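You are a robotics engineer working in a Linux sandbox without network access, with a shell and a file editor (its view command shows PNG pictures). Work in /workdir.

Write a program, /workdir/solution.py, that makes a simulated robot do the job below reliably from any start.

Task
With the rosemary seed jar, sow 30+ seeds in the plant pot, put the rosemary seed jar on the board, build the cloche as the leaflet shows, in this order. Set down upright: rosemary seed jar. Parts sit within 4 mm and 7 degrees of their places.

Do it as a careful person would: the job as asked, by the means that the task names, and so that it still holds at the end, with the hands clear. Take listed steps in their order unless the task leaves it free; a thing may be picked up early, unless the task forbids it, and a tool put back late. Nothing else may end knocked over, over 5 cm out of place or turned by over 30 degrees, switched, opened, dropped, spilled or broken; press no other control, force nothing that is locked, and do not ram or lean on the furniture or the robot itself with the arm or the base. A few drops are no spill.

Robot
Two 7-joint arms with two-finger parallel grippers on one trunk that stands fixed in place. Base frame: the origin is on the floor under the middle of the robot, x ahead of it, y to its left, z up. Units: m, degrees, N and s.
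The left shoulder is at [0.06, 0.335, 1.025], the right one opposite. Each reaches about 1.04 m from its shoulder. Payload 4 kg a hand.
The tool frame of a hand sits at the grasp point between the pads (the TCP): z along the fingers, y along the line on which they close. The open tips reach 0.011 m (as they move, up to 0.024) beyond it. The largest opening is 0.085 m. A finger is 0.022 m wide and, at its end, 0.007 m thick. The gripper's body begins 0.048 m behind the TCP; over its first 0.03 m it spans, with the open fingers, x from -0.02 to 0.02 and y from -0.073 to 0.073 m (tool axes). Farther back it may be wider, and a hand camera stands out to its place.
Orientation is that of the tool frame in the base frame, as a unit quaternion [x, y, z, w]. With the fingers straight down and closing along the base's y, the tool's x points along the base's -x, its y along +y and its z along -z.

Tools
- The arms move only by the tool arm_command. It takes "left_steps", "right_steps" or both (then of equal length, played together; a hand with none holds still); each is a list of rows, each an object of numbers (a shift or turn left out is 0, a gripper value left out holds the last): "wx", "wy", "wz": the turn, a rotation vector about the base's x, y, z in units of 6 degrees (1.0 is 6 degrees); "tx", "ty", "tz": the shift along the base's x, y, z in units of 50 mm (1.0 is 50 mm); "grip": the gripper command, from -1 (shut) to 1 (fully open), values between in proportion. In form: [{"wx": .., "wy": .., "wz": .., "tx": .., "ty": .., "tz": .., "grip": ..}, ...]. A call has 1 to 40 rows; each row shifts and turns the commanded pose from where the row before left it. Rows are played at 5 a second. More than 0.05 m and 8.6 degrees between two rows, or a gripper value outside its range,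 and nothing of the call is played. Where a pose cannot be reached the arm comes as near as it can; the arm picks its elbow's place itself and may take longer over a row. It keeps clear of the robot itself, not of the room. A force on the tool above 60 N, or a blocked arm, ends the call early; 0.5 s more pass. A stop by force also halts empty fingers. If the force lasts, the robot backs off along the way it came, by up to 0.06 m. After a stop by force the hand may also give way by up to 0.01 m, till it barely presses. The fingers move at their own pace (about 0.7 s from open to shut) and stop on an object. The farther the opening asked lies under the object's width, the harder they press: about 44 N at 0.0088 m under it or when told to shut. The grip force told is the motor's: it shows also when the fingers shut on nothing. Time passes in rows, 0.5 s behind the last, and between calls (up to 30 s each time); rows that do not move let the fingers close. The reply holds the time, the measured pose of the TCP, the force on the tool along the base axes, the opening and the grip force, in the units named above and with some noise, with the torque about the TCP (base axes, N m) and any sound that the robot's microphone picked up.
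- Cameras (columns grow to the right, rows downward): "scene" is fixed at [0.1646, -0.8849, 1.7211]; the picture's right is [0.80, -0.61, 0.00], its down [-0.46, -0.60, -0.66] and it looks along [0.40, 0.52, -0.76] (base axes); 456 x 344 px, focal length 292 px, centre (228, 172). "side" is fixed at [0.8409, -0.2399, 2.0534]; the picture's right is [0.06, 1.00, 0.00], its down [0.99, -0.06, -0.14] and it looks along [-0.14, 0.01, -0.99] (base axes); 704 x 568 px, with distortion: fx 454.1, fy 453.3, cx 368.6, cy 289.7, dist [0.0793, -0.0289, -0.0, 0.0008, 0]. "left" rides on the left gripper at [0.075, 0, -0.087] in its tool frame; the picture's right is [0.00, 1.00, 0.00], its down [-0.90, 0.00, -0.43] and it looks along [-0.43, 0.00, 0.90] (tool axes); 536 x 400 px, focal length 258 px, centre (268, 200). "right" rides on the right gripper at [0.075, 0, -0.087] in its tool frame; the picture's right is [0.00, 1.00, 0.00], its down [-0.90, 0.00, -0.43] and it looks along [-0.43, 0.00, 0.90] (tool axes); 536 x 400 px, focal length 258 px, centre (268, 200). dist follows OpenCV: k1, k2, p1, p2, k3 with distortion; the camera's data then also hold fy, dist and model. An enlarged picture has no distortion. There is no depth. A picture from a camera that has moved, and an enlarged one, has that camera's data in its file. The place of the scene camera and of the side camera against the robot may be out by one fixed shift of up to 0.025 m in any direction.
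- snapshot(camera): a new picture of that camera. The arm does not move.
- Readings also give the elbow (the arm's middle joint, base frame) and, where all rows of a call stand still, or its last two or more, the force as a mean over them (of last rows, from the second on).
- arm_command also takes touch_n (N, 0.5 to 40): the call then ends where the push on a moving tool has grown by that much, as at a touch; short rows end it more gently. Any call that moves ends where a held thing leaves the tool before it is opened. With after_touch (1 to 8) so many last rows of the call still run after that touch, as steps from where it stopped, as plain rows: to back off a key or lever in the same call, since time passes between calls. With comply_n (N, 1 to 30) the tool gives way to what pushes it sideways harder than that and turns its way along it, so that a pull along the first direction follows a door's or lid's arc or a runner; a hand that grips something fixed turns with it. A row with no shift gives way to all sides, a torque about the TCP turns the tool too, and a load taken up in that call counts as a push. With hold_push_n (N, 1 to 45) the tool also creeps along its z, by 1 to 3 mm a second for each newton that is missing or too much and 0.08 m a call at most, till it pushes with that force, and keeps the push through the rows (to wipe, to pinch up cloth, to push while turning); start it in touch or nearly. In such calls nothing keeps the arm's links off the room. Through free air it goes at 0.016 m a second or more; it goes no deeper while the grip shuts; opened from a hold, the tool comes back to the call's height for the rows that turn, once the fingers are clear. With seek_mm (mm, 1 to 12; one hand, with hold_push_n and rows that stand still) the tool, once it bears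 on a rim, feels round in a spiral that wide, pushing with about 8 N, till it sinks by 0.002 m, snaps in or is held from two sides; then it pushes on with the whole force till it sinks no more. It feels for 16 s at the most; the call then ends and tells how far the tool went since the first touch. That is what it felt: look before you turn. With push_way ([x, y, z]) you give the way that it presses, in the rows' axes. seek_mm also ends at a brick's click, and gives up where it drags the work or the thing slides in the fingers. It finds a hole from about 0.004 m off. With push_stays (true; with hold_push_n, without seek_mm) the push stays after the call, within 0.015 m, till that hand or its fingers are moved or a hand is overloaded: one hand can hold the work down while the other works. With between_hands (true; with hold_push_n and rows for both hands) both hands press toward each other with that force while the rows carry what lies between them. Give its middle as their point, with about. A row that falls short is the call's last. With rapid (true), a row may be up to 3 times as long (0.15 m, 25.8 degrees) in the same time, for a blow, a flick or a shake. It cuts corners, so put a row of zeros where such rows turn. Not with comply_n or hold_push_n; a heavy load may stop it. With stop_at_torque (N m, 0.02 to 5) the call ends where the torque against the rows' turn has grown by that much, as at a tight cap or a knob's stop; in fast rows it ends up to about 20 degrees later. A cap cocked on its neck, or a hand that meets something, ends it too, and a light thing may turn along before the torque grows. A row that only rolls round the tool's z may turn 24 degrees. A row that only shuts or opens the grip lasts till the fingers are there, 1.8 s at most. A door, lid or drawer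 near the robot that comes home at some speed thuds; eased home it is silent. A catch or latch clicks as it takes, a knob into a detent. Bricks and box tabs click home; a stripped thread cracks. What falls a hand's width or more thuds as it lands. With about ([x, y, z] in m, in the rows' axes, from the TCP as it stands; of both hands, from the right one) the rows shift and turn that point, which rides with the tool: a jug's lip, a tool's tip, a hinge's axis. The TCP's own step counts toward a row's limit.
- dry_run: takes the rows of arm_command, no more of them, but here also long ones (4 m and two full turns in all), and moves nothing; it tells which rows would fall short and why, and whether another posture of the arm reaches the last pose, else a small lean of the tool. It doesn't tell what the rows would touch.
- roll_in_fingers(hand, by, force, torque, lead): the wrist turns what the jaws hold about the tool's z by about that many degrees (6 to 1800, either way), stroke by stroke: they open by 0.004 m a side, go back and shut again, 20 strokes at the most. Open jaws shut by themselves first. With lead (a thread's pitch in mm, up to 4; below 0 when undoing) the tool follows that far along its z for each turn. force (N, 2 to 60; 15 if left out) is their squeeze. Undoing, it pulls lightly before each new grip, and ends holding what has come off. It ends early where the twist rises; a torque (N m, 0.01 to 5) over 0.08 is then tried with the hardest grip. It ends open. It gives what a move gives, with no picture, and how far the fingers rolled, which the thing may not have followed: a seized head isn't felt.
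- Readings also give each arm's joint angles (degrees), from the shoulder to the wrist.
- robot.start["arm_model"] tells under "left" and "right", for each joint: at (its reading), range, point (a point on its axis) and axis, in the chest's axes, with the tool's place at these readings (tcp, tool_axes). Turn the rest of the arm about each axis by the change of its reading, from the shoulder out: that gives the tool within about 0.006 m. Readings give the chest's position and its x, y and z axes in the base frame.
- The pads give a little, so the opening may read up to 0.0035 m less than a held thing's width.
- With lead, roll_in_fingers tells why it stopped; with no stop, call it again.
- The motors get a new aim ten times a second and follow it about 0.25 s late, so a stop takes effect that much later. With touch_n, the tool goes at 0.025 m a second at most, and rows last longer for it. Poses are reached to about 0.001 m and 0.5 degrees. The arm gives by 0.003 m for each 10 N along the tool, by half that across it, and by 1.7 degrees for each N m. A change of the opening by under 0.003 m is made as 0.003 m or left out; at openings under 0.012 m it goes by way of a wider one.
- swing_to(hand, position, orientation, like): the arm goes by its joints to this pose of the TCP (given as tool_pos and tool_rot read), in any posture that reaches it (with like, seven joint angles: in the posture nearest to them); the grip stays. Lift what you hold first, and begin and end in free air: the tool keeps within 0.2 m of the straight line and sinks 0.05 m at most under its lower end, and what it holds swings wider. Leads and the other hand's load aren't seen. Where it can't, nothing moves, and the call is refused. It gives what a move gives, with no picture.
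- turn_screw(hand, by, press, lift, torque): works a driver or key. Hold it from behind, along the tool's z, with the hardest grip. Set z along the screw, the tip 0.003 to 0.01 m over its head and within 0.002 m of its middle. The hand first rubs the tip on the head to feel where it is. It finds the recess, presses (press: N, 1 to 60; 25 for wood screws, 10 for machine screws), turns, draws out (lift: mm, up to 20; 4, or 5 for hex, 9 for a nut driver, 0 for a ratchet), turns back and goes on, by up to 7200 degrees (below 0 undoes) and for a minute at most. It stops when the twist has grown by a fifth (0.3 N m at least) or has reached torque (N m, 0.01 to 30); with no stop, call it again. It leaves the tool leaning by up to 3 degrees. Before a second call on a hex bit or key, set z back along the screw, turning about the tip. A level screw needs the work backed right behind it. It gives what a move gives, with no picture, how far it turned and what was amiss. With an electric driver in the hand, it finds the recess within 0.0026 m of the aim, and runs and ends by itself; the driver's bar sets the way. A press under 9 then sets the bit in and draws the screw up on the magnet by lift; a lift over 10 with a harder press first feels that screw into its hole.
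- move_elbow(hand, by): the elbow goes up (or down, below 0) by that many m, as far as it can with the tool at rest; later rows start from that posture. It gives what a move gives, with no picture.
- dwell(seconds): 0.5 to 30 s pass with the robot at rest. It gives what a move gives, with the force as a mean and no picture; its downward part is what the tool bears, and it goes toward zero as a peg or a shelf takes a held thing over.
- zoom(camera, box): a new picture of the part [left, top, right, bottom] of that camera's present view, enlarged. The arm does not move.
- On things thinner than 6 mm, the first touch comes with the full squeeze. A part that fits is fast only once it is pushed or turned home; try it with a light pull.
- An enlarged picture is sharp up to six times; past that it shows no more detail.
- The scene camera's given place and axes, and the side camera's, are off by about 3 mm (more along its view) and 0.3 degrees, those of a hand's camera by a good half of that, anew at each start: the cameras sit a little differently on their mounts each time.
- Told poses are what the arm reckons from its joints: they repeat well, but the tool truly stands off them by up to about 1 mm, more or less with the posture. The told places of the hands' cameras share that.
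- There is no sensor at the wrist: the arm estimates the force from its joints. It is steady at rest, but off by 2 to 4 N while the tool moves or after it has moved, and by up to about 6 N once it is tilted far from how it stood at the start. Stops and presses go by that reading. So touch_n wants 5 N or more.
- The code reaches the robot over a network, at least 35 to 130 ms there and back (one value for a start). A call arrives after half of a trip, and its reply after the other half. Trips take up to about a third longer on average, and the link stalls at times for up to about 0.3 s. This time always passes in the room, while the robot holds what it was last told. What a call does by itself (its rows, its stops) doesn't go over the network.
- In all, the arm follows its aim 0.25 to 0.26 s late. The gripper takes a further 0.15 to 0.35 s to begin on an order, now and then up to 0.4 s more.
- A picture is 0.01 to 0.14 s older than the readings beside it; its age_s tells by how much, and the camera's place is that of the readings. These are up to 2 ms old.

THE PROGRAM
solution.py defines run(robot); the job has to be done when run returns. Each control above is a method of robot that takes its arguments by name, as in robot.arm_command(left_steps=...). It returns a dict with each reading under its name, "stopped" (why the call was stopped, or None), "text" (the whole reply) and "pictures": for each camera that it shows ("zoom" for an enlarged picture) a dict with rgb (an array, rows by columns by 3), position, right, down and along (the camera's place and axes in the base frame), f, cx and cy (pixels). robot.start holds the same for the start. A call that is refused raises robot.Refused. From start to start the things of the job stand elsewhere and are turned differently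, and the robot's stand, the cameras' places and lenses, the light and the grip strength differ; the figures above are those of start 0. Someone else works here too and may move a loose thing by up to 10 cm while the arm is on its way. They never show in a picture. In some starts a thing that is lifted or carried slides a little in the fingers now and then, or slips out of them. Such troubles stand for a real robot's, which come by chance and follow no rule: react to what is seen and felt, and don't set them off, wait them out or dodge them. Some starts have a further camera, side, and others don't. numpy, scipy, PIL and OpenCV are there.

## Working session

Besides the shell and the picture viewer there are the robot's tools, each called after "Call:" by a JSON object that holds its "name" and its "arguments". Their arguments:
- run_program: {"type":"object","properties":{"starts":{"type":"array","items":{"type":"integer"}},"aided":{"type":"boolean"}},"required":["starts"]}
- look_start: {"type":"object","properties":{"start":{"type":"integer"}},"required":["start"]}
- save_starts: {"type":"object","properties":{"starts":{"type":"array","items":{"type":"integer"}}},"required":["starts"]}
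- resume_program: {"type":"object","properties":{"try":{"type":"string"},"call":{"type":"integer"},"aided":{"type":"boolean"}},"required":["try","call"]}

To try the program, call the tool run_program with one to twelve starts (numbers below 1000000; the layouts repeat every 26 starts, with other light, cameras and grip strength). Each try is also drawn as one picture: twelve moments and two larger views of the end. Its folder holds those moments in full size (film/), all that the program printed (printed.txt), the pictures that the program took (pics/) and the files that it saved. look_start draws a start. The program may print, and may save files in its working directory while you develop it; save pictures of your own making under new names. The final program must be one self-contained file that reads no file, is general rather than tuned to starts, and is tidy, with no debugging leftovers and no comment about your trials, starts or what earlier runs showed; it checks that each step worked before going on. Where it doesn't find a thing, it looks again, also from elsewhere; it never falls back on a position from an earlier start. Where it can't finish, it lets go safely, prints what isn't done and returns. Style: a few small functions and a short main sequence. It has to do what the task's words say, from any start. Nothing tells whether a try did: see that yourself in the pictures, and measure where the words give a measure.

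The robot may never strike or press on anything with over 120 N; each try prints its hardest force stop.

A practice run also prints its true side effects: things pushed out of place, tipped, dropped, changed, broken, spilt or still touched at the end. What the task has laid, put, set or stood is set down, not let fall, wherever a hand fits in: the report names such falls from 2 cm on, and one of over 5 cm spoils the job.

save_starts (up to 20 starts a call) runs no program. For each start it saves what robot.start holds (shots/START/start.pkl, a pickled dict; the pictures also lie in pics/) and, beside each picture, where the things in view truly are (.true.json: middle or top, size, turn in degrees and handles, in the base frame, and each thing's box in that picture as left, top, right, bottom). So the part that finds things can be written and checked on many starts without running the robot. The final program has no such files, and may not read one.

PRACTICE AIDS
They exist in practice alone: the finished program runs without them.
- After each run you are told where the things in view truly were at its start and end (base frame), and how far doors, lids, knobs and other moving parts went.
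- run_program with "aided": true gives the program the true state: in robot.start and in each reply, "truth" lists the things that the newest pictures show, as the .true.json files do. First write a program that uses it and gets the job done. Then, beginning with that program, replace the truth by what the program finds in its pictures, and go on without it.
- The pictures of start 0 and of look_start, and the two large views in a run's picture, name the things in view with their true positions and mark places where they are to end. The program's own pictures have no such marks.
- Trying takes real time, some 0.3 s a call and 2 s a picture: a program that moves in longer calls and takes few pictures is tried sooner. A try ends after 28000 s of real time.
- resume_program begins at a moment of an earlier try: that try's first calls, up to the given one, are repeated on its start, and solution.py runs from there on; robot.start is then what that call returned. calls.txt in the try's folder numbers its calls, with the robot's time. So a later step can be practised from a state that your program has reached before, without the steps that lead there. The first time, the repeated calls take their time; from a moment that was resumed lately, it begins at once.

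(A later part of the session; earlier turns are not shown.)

```bash
cd /workdir && cat src/x_aided.py
```

```text
import pickle, time
NAMES={'rosemary seed jar':'jar','plant pot':'pot','cloche dish':'dish','plant stake':'stake','stem thermometer':'thermometer','clear dome':'dome','vent plug':'plug','stake holder':'holder','cloche leaflet':'leaflet'}
import builtins
def print(*a):
    with open('log.txt','a') as f: builtins.print(*a,file=f)
COUNT=[0]; LAST={}; HELD=[None,None]
def proj(c,P):
    d=np.asarray(P)-c['position']; z=d@c['along']
    return np.stack([c['cx']+c['f']*(d@c['right'])/z,c['cy']+c['f']*(d@c['down'])/z],-1)
def keep(arm,pic,tag,truth):
    COUNT[0]+=1; n=f'{COUNT[0]:03d}_{tag}'
    cv2.imwrite(n+'.png',pic['rgb'][:,:,::-1]); pickle.dump(dict(pic,truth=truth,hand=arm.hand,tcp=arm.pos,quat=arm.rot.as_quat(),width=arm.read('width')),open(n+'.pkl','wb'))
def peek(b,arm,tag,P=None,size=0.1,update=(),show=()):
    r=b.robot.snapshot(camera=arm.hand); c=r['pictures'][arm.hand]
    T={NAMES[t['name']]:t for t in r['truth'] if t['name'] in NAMES}
    keep(arm,c,tag,T)
    for t in r['truth']:
        if 'centre' not in t: continue
        n=NAMES.get(t['name'],t['name']); p=np.array(t['centre'])
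        if n==HELD[0]:
            rel=arm.rot.inv().apply(p-arm.pos)*1000
            if HELD[1] is None: HELD[1]=rel
            print('   held' if np.abs(rel-HELD[1]).max()<2 else '   SLID',tag,n,(rel-HELD[1]).round(1),'tilt',t['tilt'],'w',arm.read('width'))
        elif n in LAST and np.linalg.norm(p-LAST[n]['centre'])>0.0025: print('   MOVED',tag,'t',r.get('t'),n,LAST[n]['centre'],LAST[n]['yaw'],'->',p,t['yaw'],'tilt',t['tilt'])
        LAST[n]=t
    for n in T:
        p=np.r_[T[n]['centre'][:2],T[n]['foot_top_z'][0]]
        if n=='leaflet': p=p+[0,0.215,0]
        if update=='all' or n in update:
            if n in b.at and apart(p,b.at[n])>0.003: print('   changed',n,b.at[n].round(3),'->',p)
            b.at[n]=p
            if n=='dish': b.yaw=T[n]['yaw']
        if n in show: print('   T',tag,n,T[n]['centre'],'yaw',T[n]['yaw'],'tilt',T[n]['tilt'],T[n]['foot_top_z'])
    if P is not None:
        u=proj(c,P); s=min(200,max(34,size/2*c['f']/((np.array(P)-c['position'])@c['along'])))
        u=np.clip(u,[s*1.34,s],[536-s*1.34,400-s])
        z=b.robot.zoom(camera=arm.hand,box=[int(x) for x in(u[0]-s*1.34,u[1]-s,u[0]+s*1.34,u[1]+s)])['pictures']['zoom']; keep(arm,z,tag+'z',T)
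    return T
def say(arm,tag):
    r=arm.reply;h=arm.hand; print(tag,h,'t',r['t'],r[h+'_tool_pos'],'F',r[h+'_wrist_force'],'w',r[h+'_width'],r[h+'_finger_force'],'q',r[h+'_joint angles'],'el',r[h+'_elbow'],r['stopped'])
    for l in r['text'].split('\n'):
        if not l.startswith(('t:','left_','right_','chest','left joints','right joints','truth')): print('   >>',l[:300])
def desc(r):
    e=r.as_euler('ZYZ',degrees=True); return f'yaw {e[0]:.0f} lean {180-e[1]:.0f} roll {e[2]:.0f}'
def rise(arm):
    if arm.pos[2]<HIGH-0.02: arm.move(at_height(arm.pos,HIGH))
def park(b,arm):
    p=np.array([0.30,0.58*arm.side,1.22])
    if np.linalg.norm(arm.pos-p)>0.02:
        rise(arm); c,q,path=best_way(arm,[([[(p,attitude(y*arm.side,20,r))] for y in(0,40) for r in(0,180)],b.cylinders())],True); arm.swing(*path[0],q); say(arm,'park')
def begin(b,legs,arms=None):
    t=time.process_time(); arms=arms or b.arms
    ways=[best_way(a,legs,True) for a in arms]; k=int(np.argmin([w[0] for w in ways])); arm=arms[k]; c,q,path=ways[k]
    print('PLAN',[round(w[0],1) for w in ways],arm.hand,desc(path[0][1]),np.degrees(q).round(),'cpu %.1f'%(time.process_time()-t))
    park(b,b.arms[arm.side>0]); rise(arm); arm.swing(*path[0],q); say(arm,'swung')
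    return arm,path
def onward(arm,legs):
    c,q,path=best_way(arm,legs,False); print('PLAN on',round(c,1),desc(path[-1][1])); return path

def hold(n): HELD[:]=[n,None]
def go(arm,poses,**o):
    for k,p in enumerate(poses):
        for _ in range(3):
            if not arm.follow([p],**o): break
            say(arm,'STOP')
            if 'left the tool' not in arm.reply['stopped'] and 'held' not in arm.reply['stopped']: raise Trouble(arm.reply['stopped'])
            arm.wait(0.7)
            if arm.read('finger_force')<5 or arm.read('width')<0.001: raise Trouble('lost')
def survey(b):
    b.at['leaflet']=np.array([0.62,-0.33,0.8])
    arm,_=begin(b,[([[(np.array([0.42,0.0,1.28]),attitude(0,36,180))]],b.cylinders())])
    peek(b,arm,'survey',update='all')
    for n,s in (('dish',0.2),('jar',0.25),('dome',0.3),('holder',0.25)):
        if n in b.at: peek(b,arm,'tile_'+n,b.at[n]+0.04*Z,s)
    arm.shift(0.18*X); peek(b,arm,'survey2',update='all'); 
    if 'pot' in b.at: peek(b,arm,'tile_pot',b.at['pot']+0.08*Z,0.2)
    b.at.setdefault('holder',b.at['dish']-0.235*heading(b.yaw)); b.at['leaflet']=at_height(b.at['dish']-0.306*Y,0.8)
def approach(b,arm,name,path,size,up):
    old=b.at[name].copy(); peek(b,arm,name+'_high'); arm.follow(path[1:2]); say(arm,'near')
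    peek(b,arm,name+'_near',b.at[name]+up*Z,size,update=[name]); shift=b.at[name]-old
    if np.linalg.norm(shift)>0.01: return None
    arm.move((path[1][0]+2*path[2][0])/3+shift,path[2][1],step=0.015); peek(b,arm,name+'_close',b.at[name]+up*Z,size,update=[name]); shift=b.at[name]-old
    if np.linalg.norm(shift)>0.01: arm.move(*path[1]); return None
    arm.move(path[2][0]+shift,path[2][1],step=0.008); peek(b,arm,name+'_at',update=[name])
    if np.linalg.norm(b.at[name]-old)>0.012: arm.move(*path[1]); return None
    return path[2][0]+shift
def fetch(b,name,legs,opening,closed,size,up):
    for k in range(3):
        arm,path=begin(b,legs()); arm.grip(opening); g=approach(b,arm,name,path,size,up)
        if g is not None: break
    arm.grip(closed); arm.wait(1); say(arm,'grip'); hold(name); peek(b,arm,name+'_grip')
    return arm,g,path
def jar_legs(b,start=None):
    g=b.at['jar']+JAR_GRIP*Z; pot=b.at['pot']; top=max(1.02,b.height_over('jar',g,pot)+JAR_GRIP+0.02)
    fetches=[fetch_path(g,attitude(y,JAR_LEAN,180),0.09)[:3]+[(at_height(g,top),attitude(y,JAR_LEAN,180))] for y in YAWS]
    pours=[[(at_height(p[0][0],top),p[0][1])]+p+p[-2::-1] for p in [pour_path(pot,y,w) for y in YAWS for w in(1,-1)]]
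    sets=[carry_path(s,attitude(y,JAR_LEAN,180),s,attitude(y,JAR_LEAN,180),1.0,0.06)[1:] for y in YAWS[2:-2] for s in b.free_spots()+JAR_GRIP*Z]
    return [(fetches,b.cylinders('jar')),(pours,b.cylinders('jar','pot')),(sets,b.cylinders('jar'))],top
def sow(b):
    arm,g,_=fetch(b,'jar',lambda:jar_legs(b)[0],0.085,0.034,0.12,0.05); rot=arm.aim[1]
    legs,top=jar_legs(b); go(arm,[(g+0.02*Z,rot)],step=0.01); peek(b,arm,'jar_up'); go(arm,[(at_height(g,top),rot)]); peek(b,arm,'jar_top')
    path=onward(arm,legs[1:]); old=b.at['pot'].copy(); go(arm,[(path[0][0]-0.08*at_height(path[0][1].apply(Z),0),path[0][1])]); peek(b,arm,'before',b.at['pot']+0.08*Z,0.15,update=['pot'])
    go(arm,path[:1]); peek(b,arm,'over',update=['pot'])
    path=[(p+b.at['pot']-old,r) for p,r in path]
    arm.follow(path[1:9]); say(arm,'roll'); peek(b,arm,'pour1'); arm.follow(path[9:12],turn=3); say(arm,'poured'); b.robot.dwell(seconds=1); peek(b,arm,'pour2')
    arm.follow(path[12:],turn=8); say(arm,'back'); peek(b,arm,'pourback')
    go(arm,[(arm.aim[0]-0.08*at_height(arm.rot.apply(Z),0),arm.aim[1])]); peek(b,arm,'sown',b.at['pot']+0.08*Z,0.1)
    path=onward(arm,legs[2:]); go(arm,path[:1]); peek(b,arm,'jar_over'); arm.move(path[1][0]+0.012*Z); peek(b,arm,'jar_low'); arm.move(path[1][0]-0.006*Z,step=0.002,touch_n=6); say(arm,'down'); print(path[1][0]); peek(b,arm,'jar_down',show=['jar'])
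    arm.grip(0.085); hold(None); arm.follow(path[2:3],step=0.015); peek(b,arm,'jar_set',path[1][0],0.12,update=['jar'],show=['jar']); rise(arm)
    arm.move(at_height(b.at['pot']-0.08*X,1.1),attitude(0,36,180)); peek(b,arm,'seeds',b.at['pot']+0.07*Z,0.1,update='all'); b.at['leaflet']=at_height(b.at['dish']-0.306*Y,0.8)
    arm.move(at_height(b.at['dish']-0.12*X,1.1),attitude(0,36,180)); peek(b,arm,'dish',b.at['dish']+0.02*Z,0.19); rise(arm)
def pot_legs(b):
    pot=b.at['pot']; seat=b.at['dish']+POT_SEAT*Z; top=b.height_over('pot',pot,seat)+POT_GRIP
    grasp=lambda p,y:p+POT_GRIP*Z-0.004*heading(y)
    fetches=[fetch_path(grasp(pot,y),attitude(y,POT_LEAN,180),0.09)[:3]+[(at_height(grasp(pot,y),top),attitude(y,POT_LEAN,180))] for y in YAWS]
    sets=[carry_path(pot,None,grasp(seat,y),attitude(y,POT_LEAN,180),top,0.07)[1:] for y in YAWS]
    return [(fetches,b.cylinders('pot')),(sets,b.cylinders('pot'))],top
def pot(b):
    arm,g,_=fetch(b,'pot',lambda:pot_legs(b)[0],0.085,0.0765,0.16,0.06)
    legs,top=pot_legs(b); go(arm,[(at_height(g,top),arm.aim[1])],step=0.008); say(arm,'lift'); peek(b,arm,'pot_up')
    path=onward(arm,legs[1:]); go(arm,path[:1],step=0.015,turn=3); say(arm,'over'); T=peek(b,arm,'pot_over',show=['pot'])
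    end=path[1][0]+at_height(b.at['dish']-T['pot']['centre'],0)
    arm.move(end+0.008*Z,step=0.006); arm.move(end-0.006*Z,step=0.0015,touch_n=5); say(arm,'down'); print(end); peek(b,arm,'pot_down',show=['pot','dish'])
    arm.grip(0.085); hold(None); arm.follow(path[2:3],step=0.012); peek(b,arm,'pot_set',b.at['dish']+0.06*Z,0.22,update=['pot','dish'],show=['pot','dish']); rise(arm); peek(b,arm,'pot_high')
def rod(b,name):
    yaw=(b.yaw+180)%180-90; rot=attitude(yaw,35); off=0.115*Z-rot.apply([0.002,0,0.0115]); sock=b.socket(name)
    def legs():
        g=b.at[name]+off
        return [([fetch_path(g,rot,0.06)[:3]+carry_path(g,rot,sock-0.015*Z+off,rot,0.935+off[2],0.05)],b.cylinders(name))]
    arm,g,path=fetch(b,name,legs,0.035,0.0,0.12,0.07); foot=g-off
    go(arm,[(g+0.04*Z,rot)],step=0.008); peek(b,arm,name+'_up',foot+0.035*Z,0.05)
    out=at_height(sock-b.at['dish'],0)/SOCKET_RADIUS
    if name=='thermometer':
        lean=Rot.from_rotvec(np.radians(2.5)*np.cross(Z,out)); rot=lean*rot; off=lean.apply(off)
    go(arm,[path[3],(path[4][0]+0.004*out,rot)]); T=peek(b,arm,name+'_top',sock+0.04*Z,0.14,update=['dish']); sock=b.socket(name)
    go(arm,[(sock+0.015*Z+off+0.002*out,rot)]); T=peek(b,arm,name+'_over',sock+0.007*Z,0.05,show=[name])
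    fix=at_height(sock+(0.002*out+0.0025*out*(name!='stake'))-T[name]['centre'],0)
    for k,d in enumerate((0,0.001,-0.001,0.002,-0.002)):
        e=sock+off+fix+d*heading(yaw)
        arm.move(e+0.004*Z,step=0.004); peek(b,arm,name+'_over2',sock,0.04)
        st=arm.move(e-0.015*Z,step=0.002,touch_n=6); say(arm,'in'); T=peek(b,arm,name+'_in',sock,0.04,show=[name])
        if T[name]['foot_top_z'][0]<0.833: break
        arm.shift(0.004*Z)
    arm.grip(0.03); hold(None); peek(b,arm,name+'_open',show=[name]); arm.shift(0.04*Z); peek(b,arm,name+'_set',sock+0.05*Z,0.14,update=[name],show=[name,'dish','pot']); rise(arm)
def dome(b):
    end=b.at['dish']+(0.007+0.186)*Z
    def legs():
        g=b.at['dome']+0.186*Z
        f=[fetch_path(g-0.003*heading(y),attitude(y,18),0.06)[:3]+[(at_height(g,0.945+0.186),attitude(y,18))] for y in YAWS]
        s=[carry_path(g,None,end-0.003*heading(y),attitude(y,18),0.945+0.186,0.06)[1:] for y in YAWS]
        return [(f,b.cylinders('dome')),(s,b.cylinders('dome'))]
    arm,g,_=fetch(b,'dome',legs,0.085,0.030,0.08,0.18); rot=arm.aim[1]
    go(arm,[(g+0.02*Z,rot)],step=0.008); peek(b,arm,'dome_up'); go(arm,[(at_height(g,0.945+0.186),rot)]); peek(b,arm,'dome_top',at_height(g,0.945),0.17)
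    path=onward(arm,legs()[1:]); go(arm,path[:1],step=0.02); say(arm,'over'); T=peek(b,arm,'dome_over',b.at['dish']+0.08*Z,0.22,update=['dish'],show=['dome','dish'])
    end=path[1][0]+at_height(b.at['dish']-T['dome']['centre'],0)
    arm.move(at_height(end,path[0][0][2])); arm.move(end+0.025*Z,step=0.005,touch_n=6); say(arm,'low'); peek(b,arm,'dome_low',b.at['dish']+0.02*Z,0.18,show=['dome'])
    arm.move(end-0.006*Z,step=0.003,touch_n=6); say(arm,'down'); peek(b,arm,'dome_down',b.at['dish']+0.02*Z,0.18,show=['dome','dish'])
    arm.grip(0.085); hold(None); arm.follow(path[2:3],step=0.015); peek(b,arm,'dome_set',b.at['dome']*0+b.at['dish']+0.19*Z,0.08,update=['dome'],show=['dome','dish']); rise(arm)
def plug(b):
    G=0.037
    def legs():
        g=b.at['plug']+G*Z; end=b.at['dome']+(0.186+G)*Z
        f=[fetch_path(g-0.005*heading(y),attitude(y,20),0.07)[:3]+[(at_height(g,1.07),attitude(y,20))] for y in range(-96,97,12)]
        s=[carry_path(g,None,end-0.005*heading(y),attitude(y,20),1.07,0.05)[1:] for y in YAWS]
        return [(f,b.cylinders('plug')),(s,b.cylinders('plug'))]
    arm,g,_=fetch(b,'plug',legs,0.06,0.030,0.08,0.02); rot=arm.aim[1]
    go(arm,[(g+0.02*Z,rot)],step=0.008); peek(b,arm,'plug_up',b.at['plug']+0.04*Z,0.07); go(arm,[(at_height(g,1.07),rot)])
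    path=onward(arm,legs()[1:]); go(arm,path[:1]); say(arm,'over'); T=peek(b,arm,'plug_over',b.at['dome']+0.2*Z,0.1,show=['plug','dome'])
    end=path[1][0]+at_height(b.at['dome']-T['plug']['centre'],0)
    arm.move(end+0.006*Z,step=0.008); peek(b,arm,'plug_low')
    arm.move(end-0.018*Z,step=0.002,touch_n=10); say(arm,'down'); peek(b,arm,'plug_down',b.at['dome']+0.19*Z,0.06,show=['plug','dome'])
    arm.grip(0.06); hold(None); arm.shift(0.03*Z); peek(b,arm,'plug_free',b.at['dome']+0.19*Z,0.08,show=['plug'])
    arm.grip(0.012); top=b.at['dome']+0.2*Z; tip=arm.aim[1].apply([0.011,0,0.024]); arm.move(top+0.008*Z-tip)
    for n in(8,15,30):
        arm.move(top-0.025*Z-tip,step=0.002,touch_n=n); say(arm,'press%d'%n); peek(b,arm,'plug_press',show=['plug','dome']); arm.move(top+0.006*Z-tip)
    arm.shift(0.04*Z); arm.grip(0.085); peek(b,arm,'plug_set',b.at['dome']+0.19*Z,0.08,show=['plug','dome','stake','thermometer','pot']); rise(arm)
def run(robot):
    b=Bench(robot); survey(b)
    for f in (lambda:sow(b),lambda:pot(b),lambda:rod(b,'stake'),lambda:rod(b,'thermometer'),lambda:dome(b),lambda:plug(b)):
        try: f()
        except Exception:
            import traceback; print('EXC',traceback.format_exc())
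            for a in b.arms:
                a.reply=robot.dwell(seconds=0.5); a.aim=a.pos,a.rot
                if a.pos[2]<1.15: peek(b,a,'exc',show=NAMES.values()); a.grip(0.085); rise(a)
            hold(None)
```

```bash
cd /workdir && cat w/eye.py w/data.py w/world.py w/plantest.py; cat mont.py show.sh; ls w runs
```

```text
import sys,time; sys.path[:0]=['/workdir/w','/workdir']
exec(''.join(open(f'/workdir/src/{n}.py').read() for n in('a_base','b_arm','c_eyes','d_paths')))
from data import *
from mont import mont
np.set_printoptions(linewidth=200,suppress=True,precision=2)
def outline_px(view,look,pose):
    poses=np.array([pose],float)
    if look.round: poses=np.c_[poses[:, :5], np.degrees(np.arctan2(*(view.eye[:2] - poses[:, :2]).T[::-1]))]
    axes, feet = (view.axes @ turns(poses).as_matrix()).transpose(0, 2, 1), view.local(poses[:, None, :3])
    points, wire = look.outline[:, :3] @ axes + feet, look.outline[:, 6:]
    normals = np.cross(points, look.outline[:, 3:6] @ axes)
    distance = np.linalg.norm(normals, axis=-1, keepdims=True) + 1e-9
    points += normals * wire / np.sqrt(np.maximum(distance ** 2 - wire ** 2, 1e-5))
    return view.pixels(points)[0]
def over(view,look,pose,size=400,margin=1.3,gamma=0.75):
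    u=outline_px(view,look,pose); H,W=view.rgb.shape[:2]; v=np.clip(u,0,[W,H]); m=(v.min(0)+v.max(0))/2; r=max(12,(v.max(0)-v.min(0)).max()/2*margin); k=size/(2*r)
    M=np.array([[k,0,size/2-k*m[0]],[0,k,size/2-k*m[1]]])
    im=cv2.warpAffine((255*(view.rgb[:,:,::-1]/255)**gamma).astype(np.uint8),M,(size,size),flags=cv2.INTER_CUBIC)
    for p in (u-m)*k+size/2: cv2.circle(im,(int(p[0]*4),int(p[1]*4)),4,(255,0,255),-1,cv2.LINE_AA,2)
    return im
MOUNT=np.array([0.075,0,-0.087])
def toolview(c):
    R=Rot.from_quat(c['quat']).inv()
    return View(dict(c,**{k:R.apply(c[k]) for k in('right','down','along')}),MOUNT)
def calib(c):
    p,s,_=fit(toolview(c),LOOKS['pads'],np.zeros(6),ways(0.006,0.008)); return -p[:3],s
CAL={}
def cal(c):
    s=int(c['tag'].split('start')[1].split('/')[0]) if 'start' in c['tag'] else int(c['tag'][:-1])
    if (s,c['hand']) not in CAL:
        d=layout(s)[0]; h=c['hand']; CAL[s,h]=calib(dict(d['pictures'][h],quat=d[h+'_tool_rot']))[0]
    return CAL[s,c['hand']]
def view(c): return View(c,c['tcp']+Rot.from_quat(c['quat']).apply(MOUNT+cal(c)))
def tune(make,p0,items,reach,rounds=3,span=0.0015,log=True):
    """items: list of [view,pose]; coordinate search on the model's parameters"""
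    p=np.array(p0,float)
    for r in range(rounds):
        if reach is not None:
            for it in items: it[1]=fit(it[0],make(*p),it[1],reach)[0]
        for k in range(len(p)):
            ds=np.linspace(-span,span,31)
            sc=[np.mean([match(v,make(*(p+d*np.eye(len(p))[k])),np.array([q]))[0][0] for v,q in items]) for d in ds]
            p[k]+=ds[np.argmax(sc)]
        if log: print((p*1000).round(2),round(max(sc),3))
    return p
import pickle,glob,json,numpy as np
from world import layout,NAMES
from scipy.spatial.transform import Rotation as Rot
def starts():
    for s in range(26):
        d,W,yaw,T=layout(s); W.setdefault('holder',W['dish']-0.235*np.array([np.cos(np.radians(yaw)),np.sin(np.radians(yaw)),0]))
        for h in('left','right'):
            seen=[NAMES.get(t['name']) for t in json.load(open(f'/workdir/shots/{s}/pics/000_{h}.true.json'))['things']]
            yield dict(d['pictures'][h],tcp=np.array(d[h+'_tool_pos']),quat=np.array(d[h+'_tool_rot']),hand=h,W=W,yaw=yaw,seen=seen,tag=f'{s}{h[0]}')
def load(f):
    c=pickle.load(open(f,'rb')); c['tag']=f.split('runs/')[-1][:-4]
    c['W']={n:np.r_[t['centre'][:2],t['foot_top_z'][0]] for n,t in c['truth'].items()}; c['seen']=list(c['W']); return c
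def pics(pattern,runs='*'):
    return [load(f) for f in sorted(glob.glob(f'/workdir/runs/{runs}/[0-9][0-9][0-9]_{pattern}.pkl'))]
import json,pickle,glob,numpy as np
NAMES={'rosemary seed jar':'jar','plant pot':'pot','cloche dish':'dish','plant stake':'stake','stem thermometer':'thermometer','clear dome':'dome','vent plug':'plug','stake holder':'holder','cloche leaflet':'leaflet'}
def layout(s):
    T={}
    for f in glob.glob(f'/workdir/shots/{s}/pics/*.true.json'):
        for t in json.load(open(f))['things']: T[t['name']]=t
    d=pickle.load(open(f'/workdir/shots/{s}/start.pkl','rb'))
    W={NAMES[n]:np.r_[t['centre'][:2],t['foot_top_z'][0]] for n,t in T.items() if n in NAMES}
    return d,W,T['cloche dish']['yaw'],T
class R:
    def __init__(s,d): s.start=d
import sys,time; sys.path.insert(0,'/workdir/w')
exec(''.join(open(f'/workdir/src/{n}.py').read() for n in('a_base','b_arm','d_paths')))
from world import *
np.set_printoptions(linewidth=200,suppress=True)
def desc(r):
    e=r.as_euler('ZYZ',degrees=True); return f'y{e[0]:.0f}/l{180-e[1]:.0f}'
def bench(s):
    d,W,yaw,T=layout(s); b=Bench(R(d)); b.at=W; b.yaw=yaw
    W.setdefault('holder',W['dish']-0.235*heading(yaw)); W['leaflet']=at_height(W['dish']-0.306*Y,0.8); return b
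def parts(arm,q,path,leg):
    out=[]
    for pose in path:
        c,q=path_cost(arm,q[None],[[pose]],leg); q=q[0]; m=arm.solve(q[None],pose[0],pose[1],1)[1]
        out.append(np.r_[posture_costs(arm,q[None],m,leg).T[0],-clearance(*arm.balls(q[None],hand_balls(leg.opening)),leg.cylinders).min()*1000])
    return np.max(out,0),q
def job(s,names):
    b=bench(s); line=f'{s:2d}'
    for name in GRIPS:
        if name in names:
            t=time.process_time(); ways=[]
            for lean in GRIPS[name].leans:
                f=fetch_leg(b,name); f=f._replace(paths=[p for p in f.paths if abs(180-p[0][1].as_euler('ZYZ',degrees=True)[1]-lean)<1])
                legs=[f]+[pour_leg(b)]*(name=='jar')+[place_leg(b,name,lean)]
                ways+=[(best_way(a,legs,True),a,legs) for a in b.arms]
            (c,q,p),arm,legs=min(ways,key=lambda w:w[0][0]); t=time.process_time()-t
            P,q=parts(arm,q,p,legs[0]); txt=desc(p[0][1])
            for k in range(1,len(legs)):
                arm.reply=dict(arm.reply,**{arm.hand+'_joint angles':np.degrees(q)}); _,_,p=best_way(arm,legs[k:],False); P2,q=parts(arm,q,p,legs[k]); P=np.maximum(P,P2)
            arm.reply=arm.robot.start
            line+=f' |{name[:4]} {c:.0f} {arm.hand[0]} {txt}>{desc(p[0][1])[:-4]} g{-P[4]:.0f} j{P[1]:.0f} w{P[2]:.0f} m{P[3]:.0f}'
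        b.at[name]=b.seats(name)[0] if name!='jar' or 'jar' not in names else at_height(p[1][0],BOARD)
    print(line,flush=True)
if __name__=='__main__':
    for s in map(int,sys.argv[2:]): job(s,sys.argv[1].split(','))
import sys,cv2,numpy as np
def mont(files,out,cols=3,w=None,labels=None):
    ims=[cv2.imread(f) if isinstance(f,str) else f for f in files]
    if w: ims=[cv2.resize(i,(w,int(i.shape[0]*w/i.shape[1])),interpolation=cv2.INTER_AREA if w<i.shape[1] else cv2.INTER_CUBIC) for i in ims]
    H=max(i.shape[0] for i in ims);W=max(i.shape[1] for i in ims)
    rows=(len(ims)+cols-1)//cols
    M=np.zeros((rows*H,cols*W,3),np.uint8)
    for k,i in enumerate(ims):
        r,c=divmod(k,cols);M[r*H:r*H+i.shape[0],c*W:c*W+i.shape[1]]=i
        if labels: cv2.putText(M,str(labels[k]),(c*W+4,r*H+16),0,0.55,(0,255,255),2)
    cv2.imwrite(out,M)
if __name__=='__main__':
    out=sys.argv[1];cols=int(sys.argv[2]);w=int(sys.argv[3]) or None
    fs=sys.argv[4:]
    mont(fs,out,cols,w,[f.split('/')[-1][:-4] if 'shots' not in f else f.split('/')[1] for f in fs])
D=${1:-$(ls -d runs/* | tail -1)}; echo $D; cat $D/log.txt | sed 's/ q \[.*\] el \[[^]]*\]//; s/; the commanded pose is now the measured one//' | grep -v '^   >> stopped\|^STOP' | cut -c1-200
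runs:
003_start1
004_start1
005_start1
006_start1
007_start1
008_start1
009_start1
010_start1
011_start1
012_start1
012_start21
013_start1
014_start1
014_start4
015_start1
016_start1
018_start0
018_start2

w:
a.png
b.png
brk.py
core.py
data.py
eye.py
m.png
m2.png
p1.txt
p2.txt
plantest.py
world.py
```

```bash
cd /workdir && ls runs/018_start0/*.png | sed 's/.*\///' | tr '\n' ' '; python mont.py w/m.png 3 536 runs/018_start0/001_survey.png runs/018_start0/*survey2.png runs/018_start2/001_survey.png runs/018_start2/*survey2.png runs/018_start0/*jar_high.png runs/018_start0/*jar_near.png
```

```text
001_survey.png 002_tile_dish.png 003_tile_dishz.png 004_tile_jar.png 005_tile_jarz.png 006_tile_dome.png 007_tile_domez.png 008_survey2.png 009_tile_pot.png 010_tile_potz.png 011_jar_high.png 012_jar_near.png 013_jar_nearz.png 014_jar_close.png 015_jar_closez.png 016_jar_at.png 017_jar_grip.png 018_jar_up.png 019_jar_top.png 020_before.png 021_beforez.png 022_over.png 023_pour1.png 024_pour2.png 025_pourback.png 026_sown.png 027_sownz.png 028_jar_over.png 029_jar_low.png 030_jar_down.png 031_jar_set.png 032_jar_setz.png 033_seeds.png 034_seedsz.png 035_dish.png 036_dishz.png 037_pot_high.png 038_pot_near.png 039_pot_nearz.png 040_pot_close.png 041_pot_closez.png 042_pot_at.png 043_pot_grip.png 044_pot_up.png 045_pot_over.png 046_pot_down.png 047_pot_set.png 048_pot_setz.png 049_pot_high.png 050_stake_high.png 051_stake_near.png 052_stake_nearz.png 053_stake_close.png 054_stake_closez.png 055_stake_at.png 056_stake_grip.png 057_stake_up.png 058_stake_upz.png 059_stake_top.png 060_stake_topz.png 061_stake_over.png 062_stake_overz.png 063_stake_over2.png 064_stake_over2z.png 065_stake_in.png 066_stake_inz.png 067_stake_open.png 068_stake_set.png 069_stake_setz.png 070_thermometer_high.png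 071_thermometer_near.png 072_thermometer_nearz.png 073_thermometer_close.png 074_thermometer_closez.png 075_thermometer_at.png 076_thermometer_grip.png 077_thermometer_up.png 078_thermometer_upz.png 079_thermometer_top.png 080_thermometer_topz.png 081_thermometer_over.png 082_thermometer_overz.png 083_thermometer_over2.png 084_thermometer_over2z.png 085_thermometer_in.png 086_thermometer_inz.png 087_thermometer_open.png 088_thermometer_set.png 089_thermometer_setz.png 090_dome_high.png 091_dome_near.png 092_dome_nearz.png 093_dome_close.png 094_dome_closez.png 095_dome_at.png 096_dome_grip.png 097_dome_up.png 098_dome_top.png 099_dome_topz.png 100_dome_over.png 101_dome_overz.png 102_dome_low.png 103_dome_lowz.png 104_dome_down.png 105_dome_downz.png 106_dome_set.png 107_dome_setz.png 108_plug_high.png 109_plug_near.png 110_plug_nearz.png 111_plug_close.png 112_plug_closez.png 113_plug_high.png 114_plug_near.png 115_plug_nearz.png 116_plug_close.png 117_plug_closez.png 118_plug_at.png 119_plug_grip.png 120_plug_up.png 121_plug_upz.png 122_plug_over.png 123_plug_overz.png 124_plug_low.png 125_plug_down.png 126_plug_downz.png 127_plug_free.png 128_plug_freez.png 129_plug_press.png 130_plug_press.png 131_plug_press.png 132_plug_set.png 133_plug_setz.png film.png 
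```

View /workdir/w/m.png

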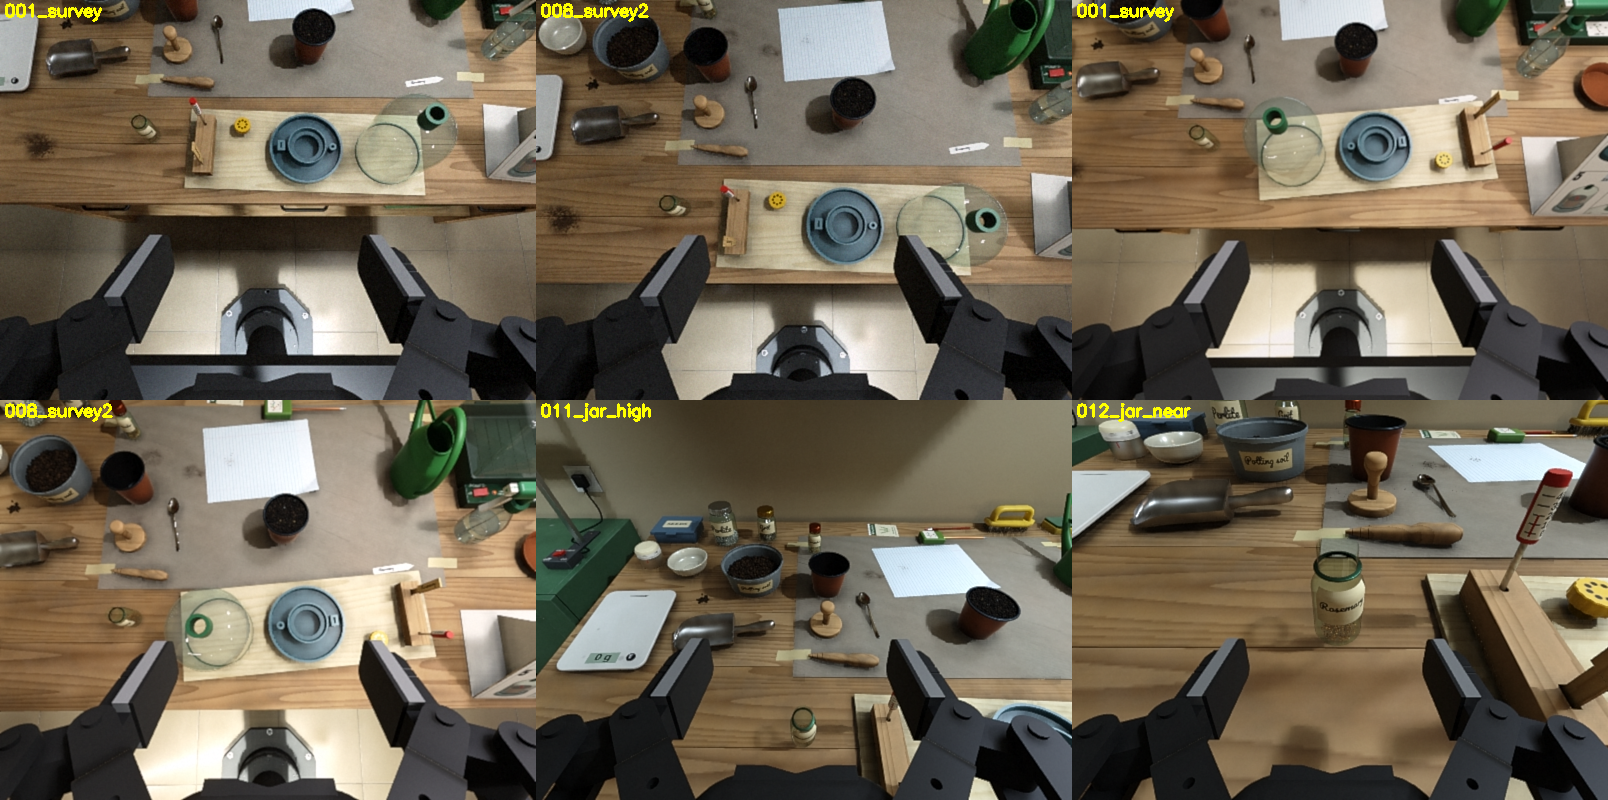

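View /workdir/start0/pics/000_scene.png

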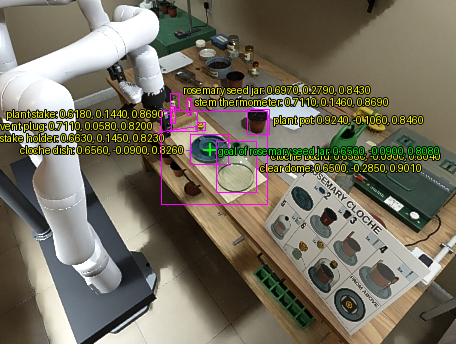

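```bash
cd /workdir && R=runs/018_start0; python mont.py w/m.png 4 450 $R/050*.png $R/051*.png $R/052*.png $R/053*.png $R/055*.png $R/057*.png $R/058*.png $R/059*.png $R/060*.png $R/061*.png $R/062*.png $R/066*.png; python mont.py w/m2.png 4 450 $R/070*.png $R/071*.png $R/072*.png $R/073*.png $R/075*.png $R/077*.png $R/078*.png $R/079*.png $R/080*.png $R/081*.png $R/082*.png $R/086*.png
```

```text
(no output)
```

View /workdir/w/m.png

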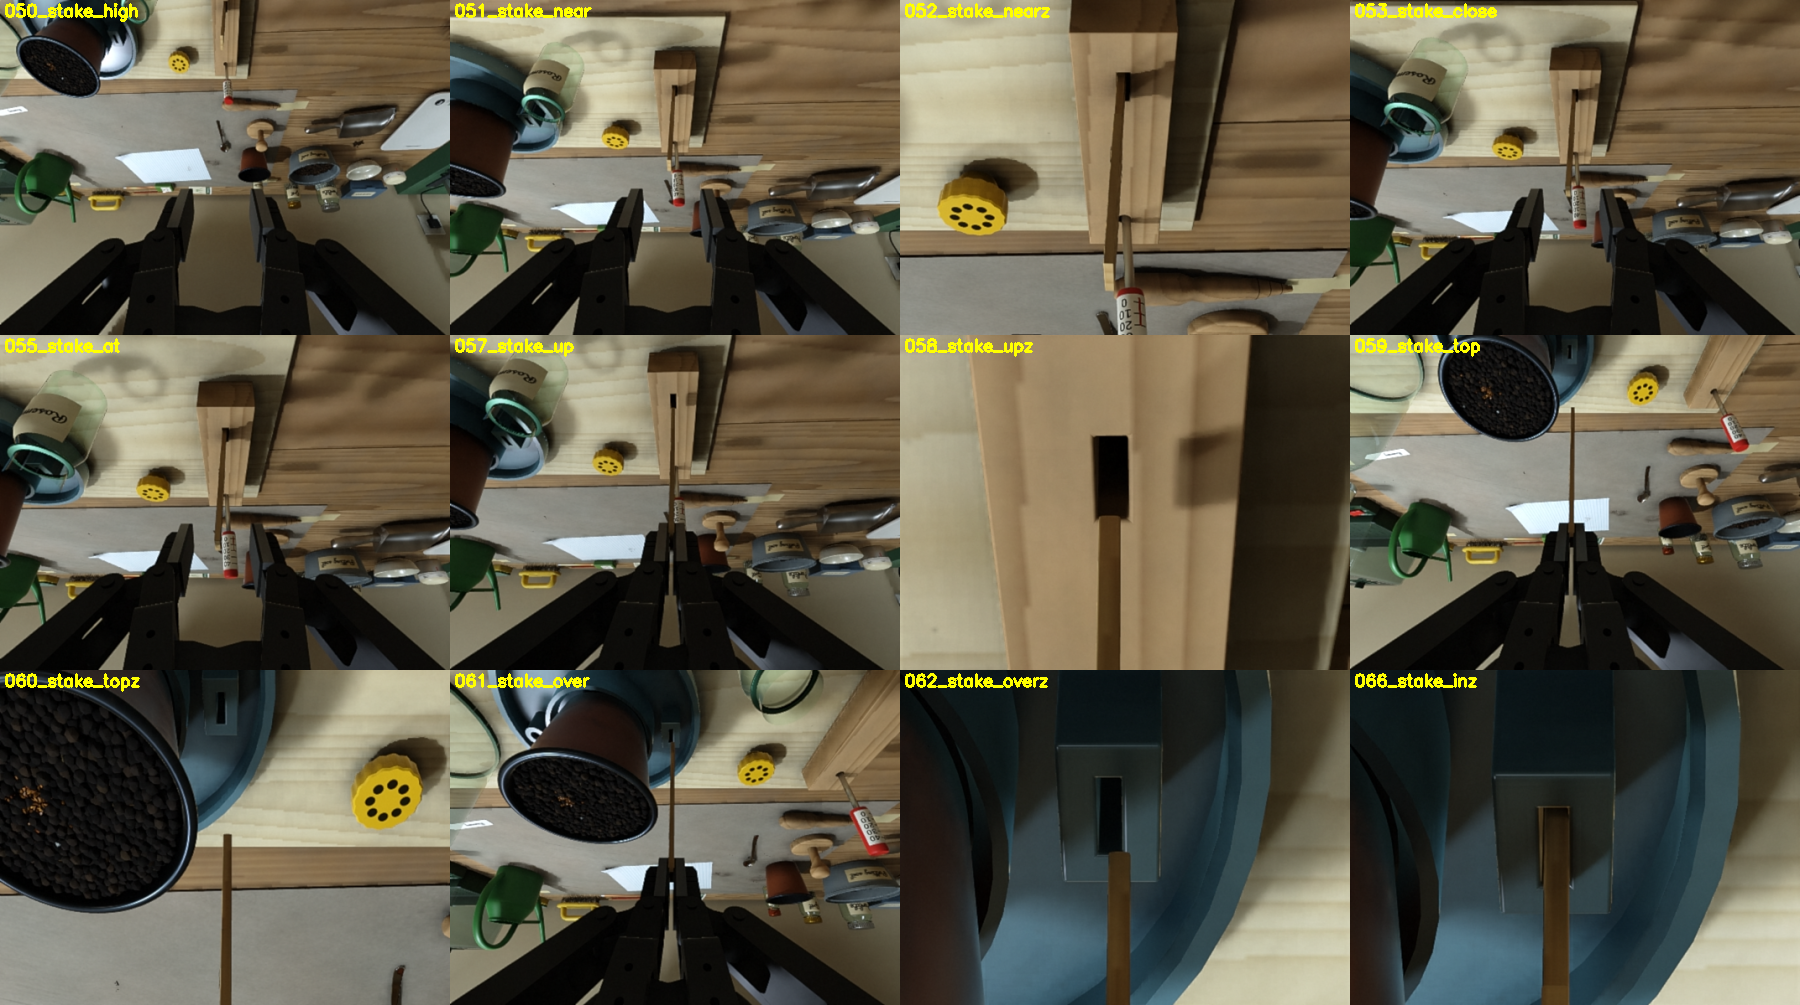

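View /workdir/w/m2.png

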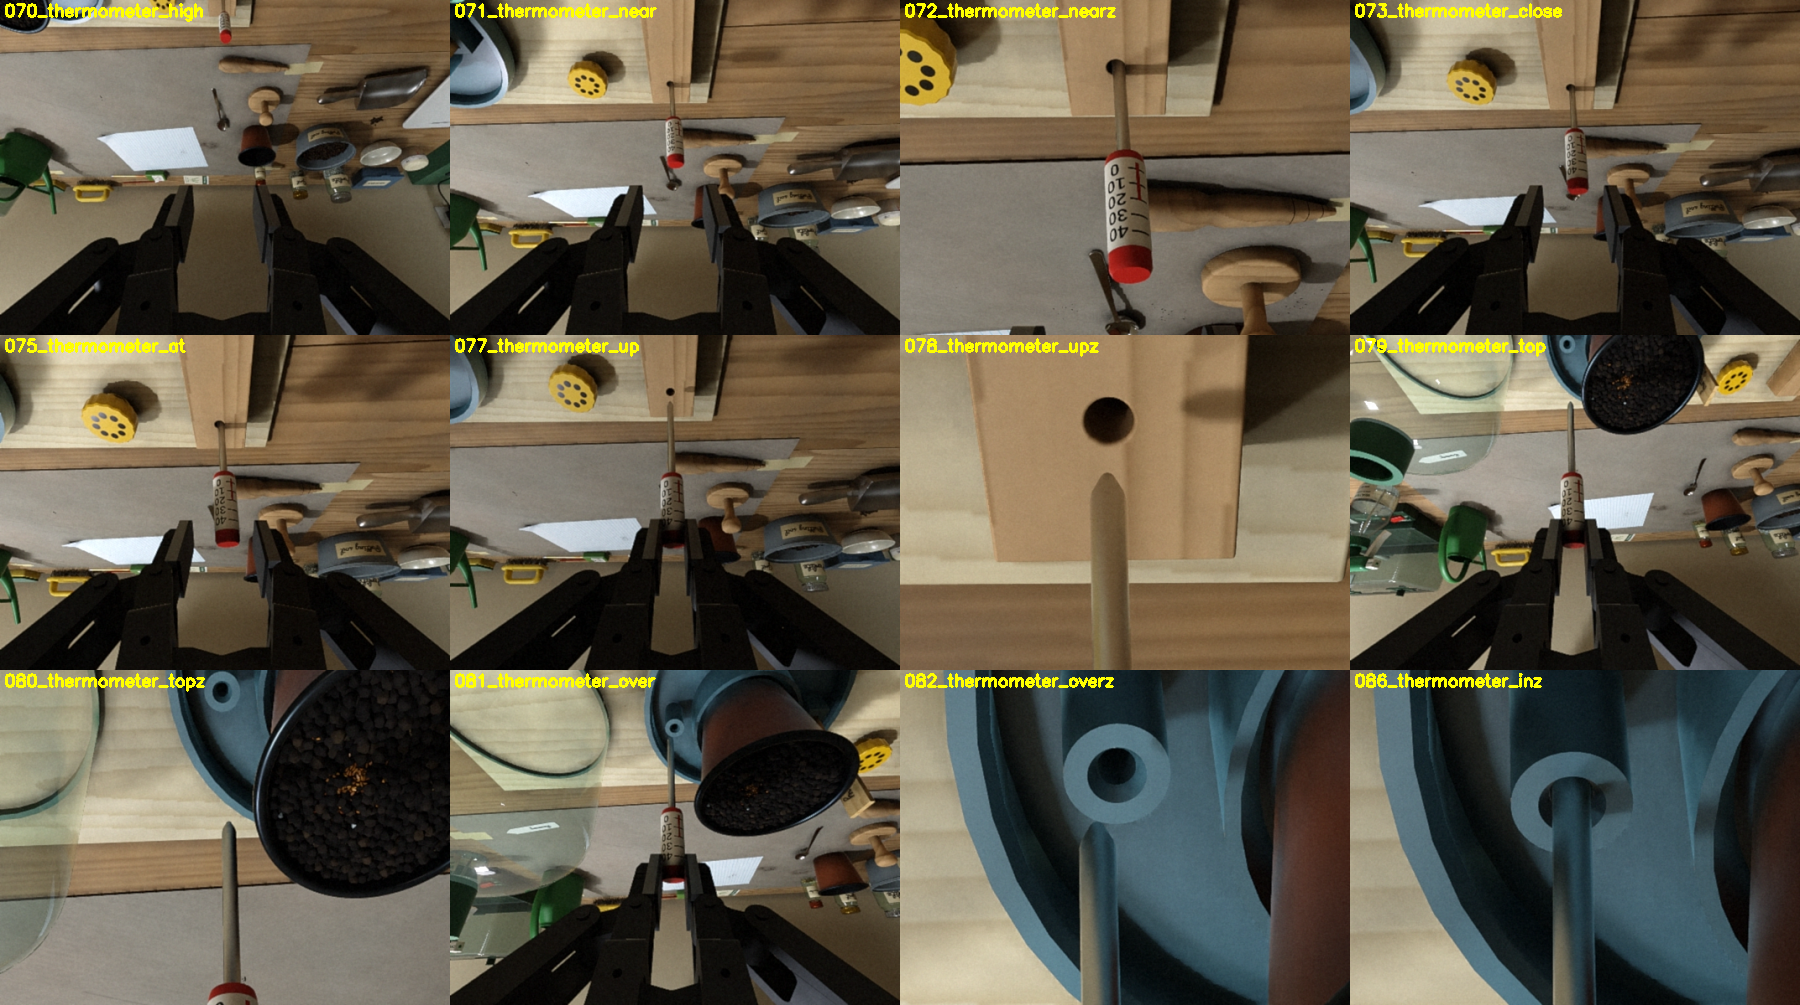

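```bash
cd /workdir && R=runs/018_start0; python mont.py w/m.png 5 380 $R/016*.png $R/018*.png $R/020*.png $R/022*.png $R/023*.png $R/024*.png $R/025*.png $R/026*.png $R/027*.png $R/034*.png $R/038*.png $R/042*.png $R/044*.png $R/045*.png $R/046*.png $R/047*.png $R/091*.png $R/095*.png $R/098*.png $R/100*.png $R/102*.png $R/106*.png $R/114*.png $R/122*.png $R/127*.png
```

```text
(no output)
```

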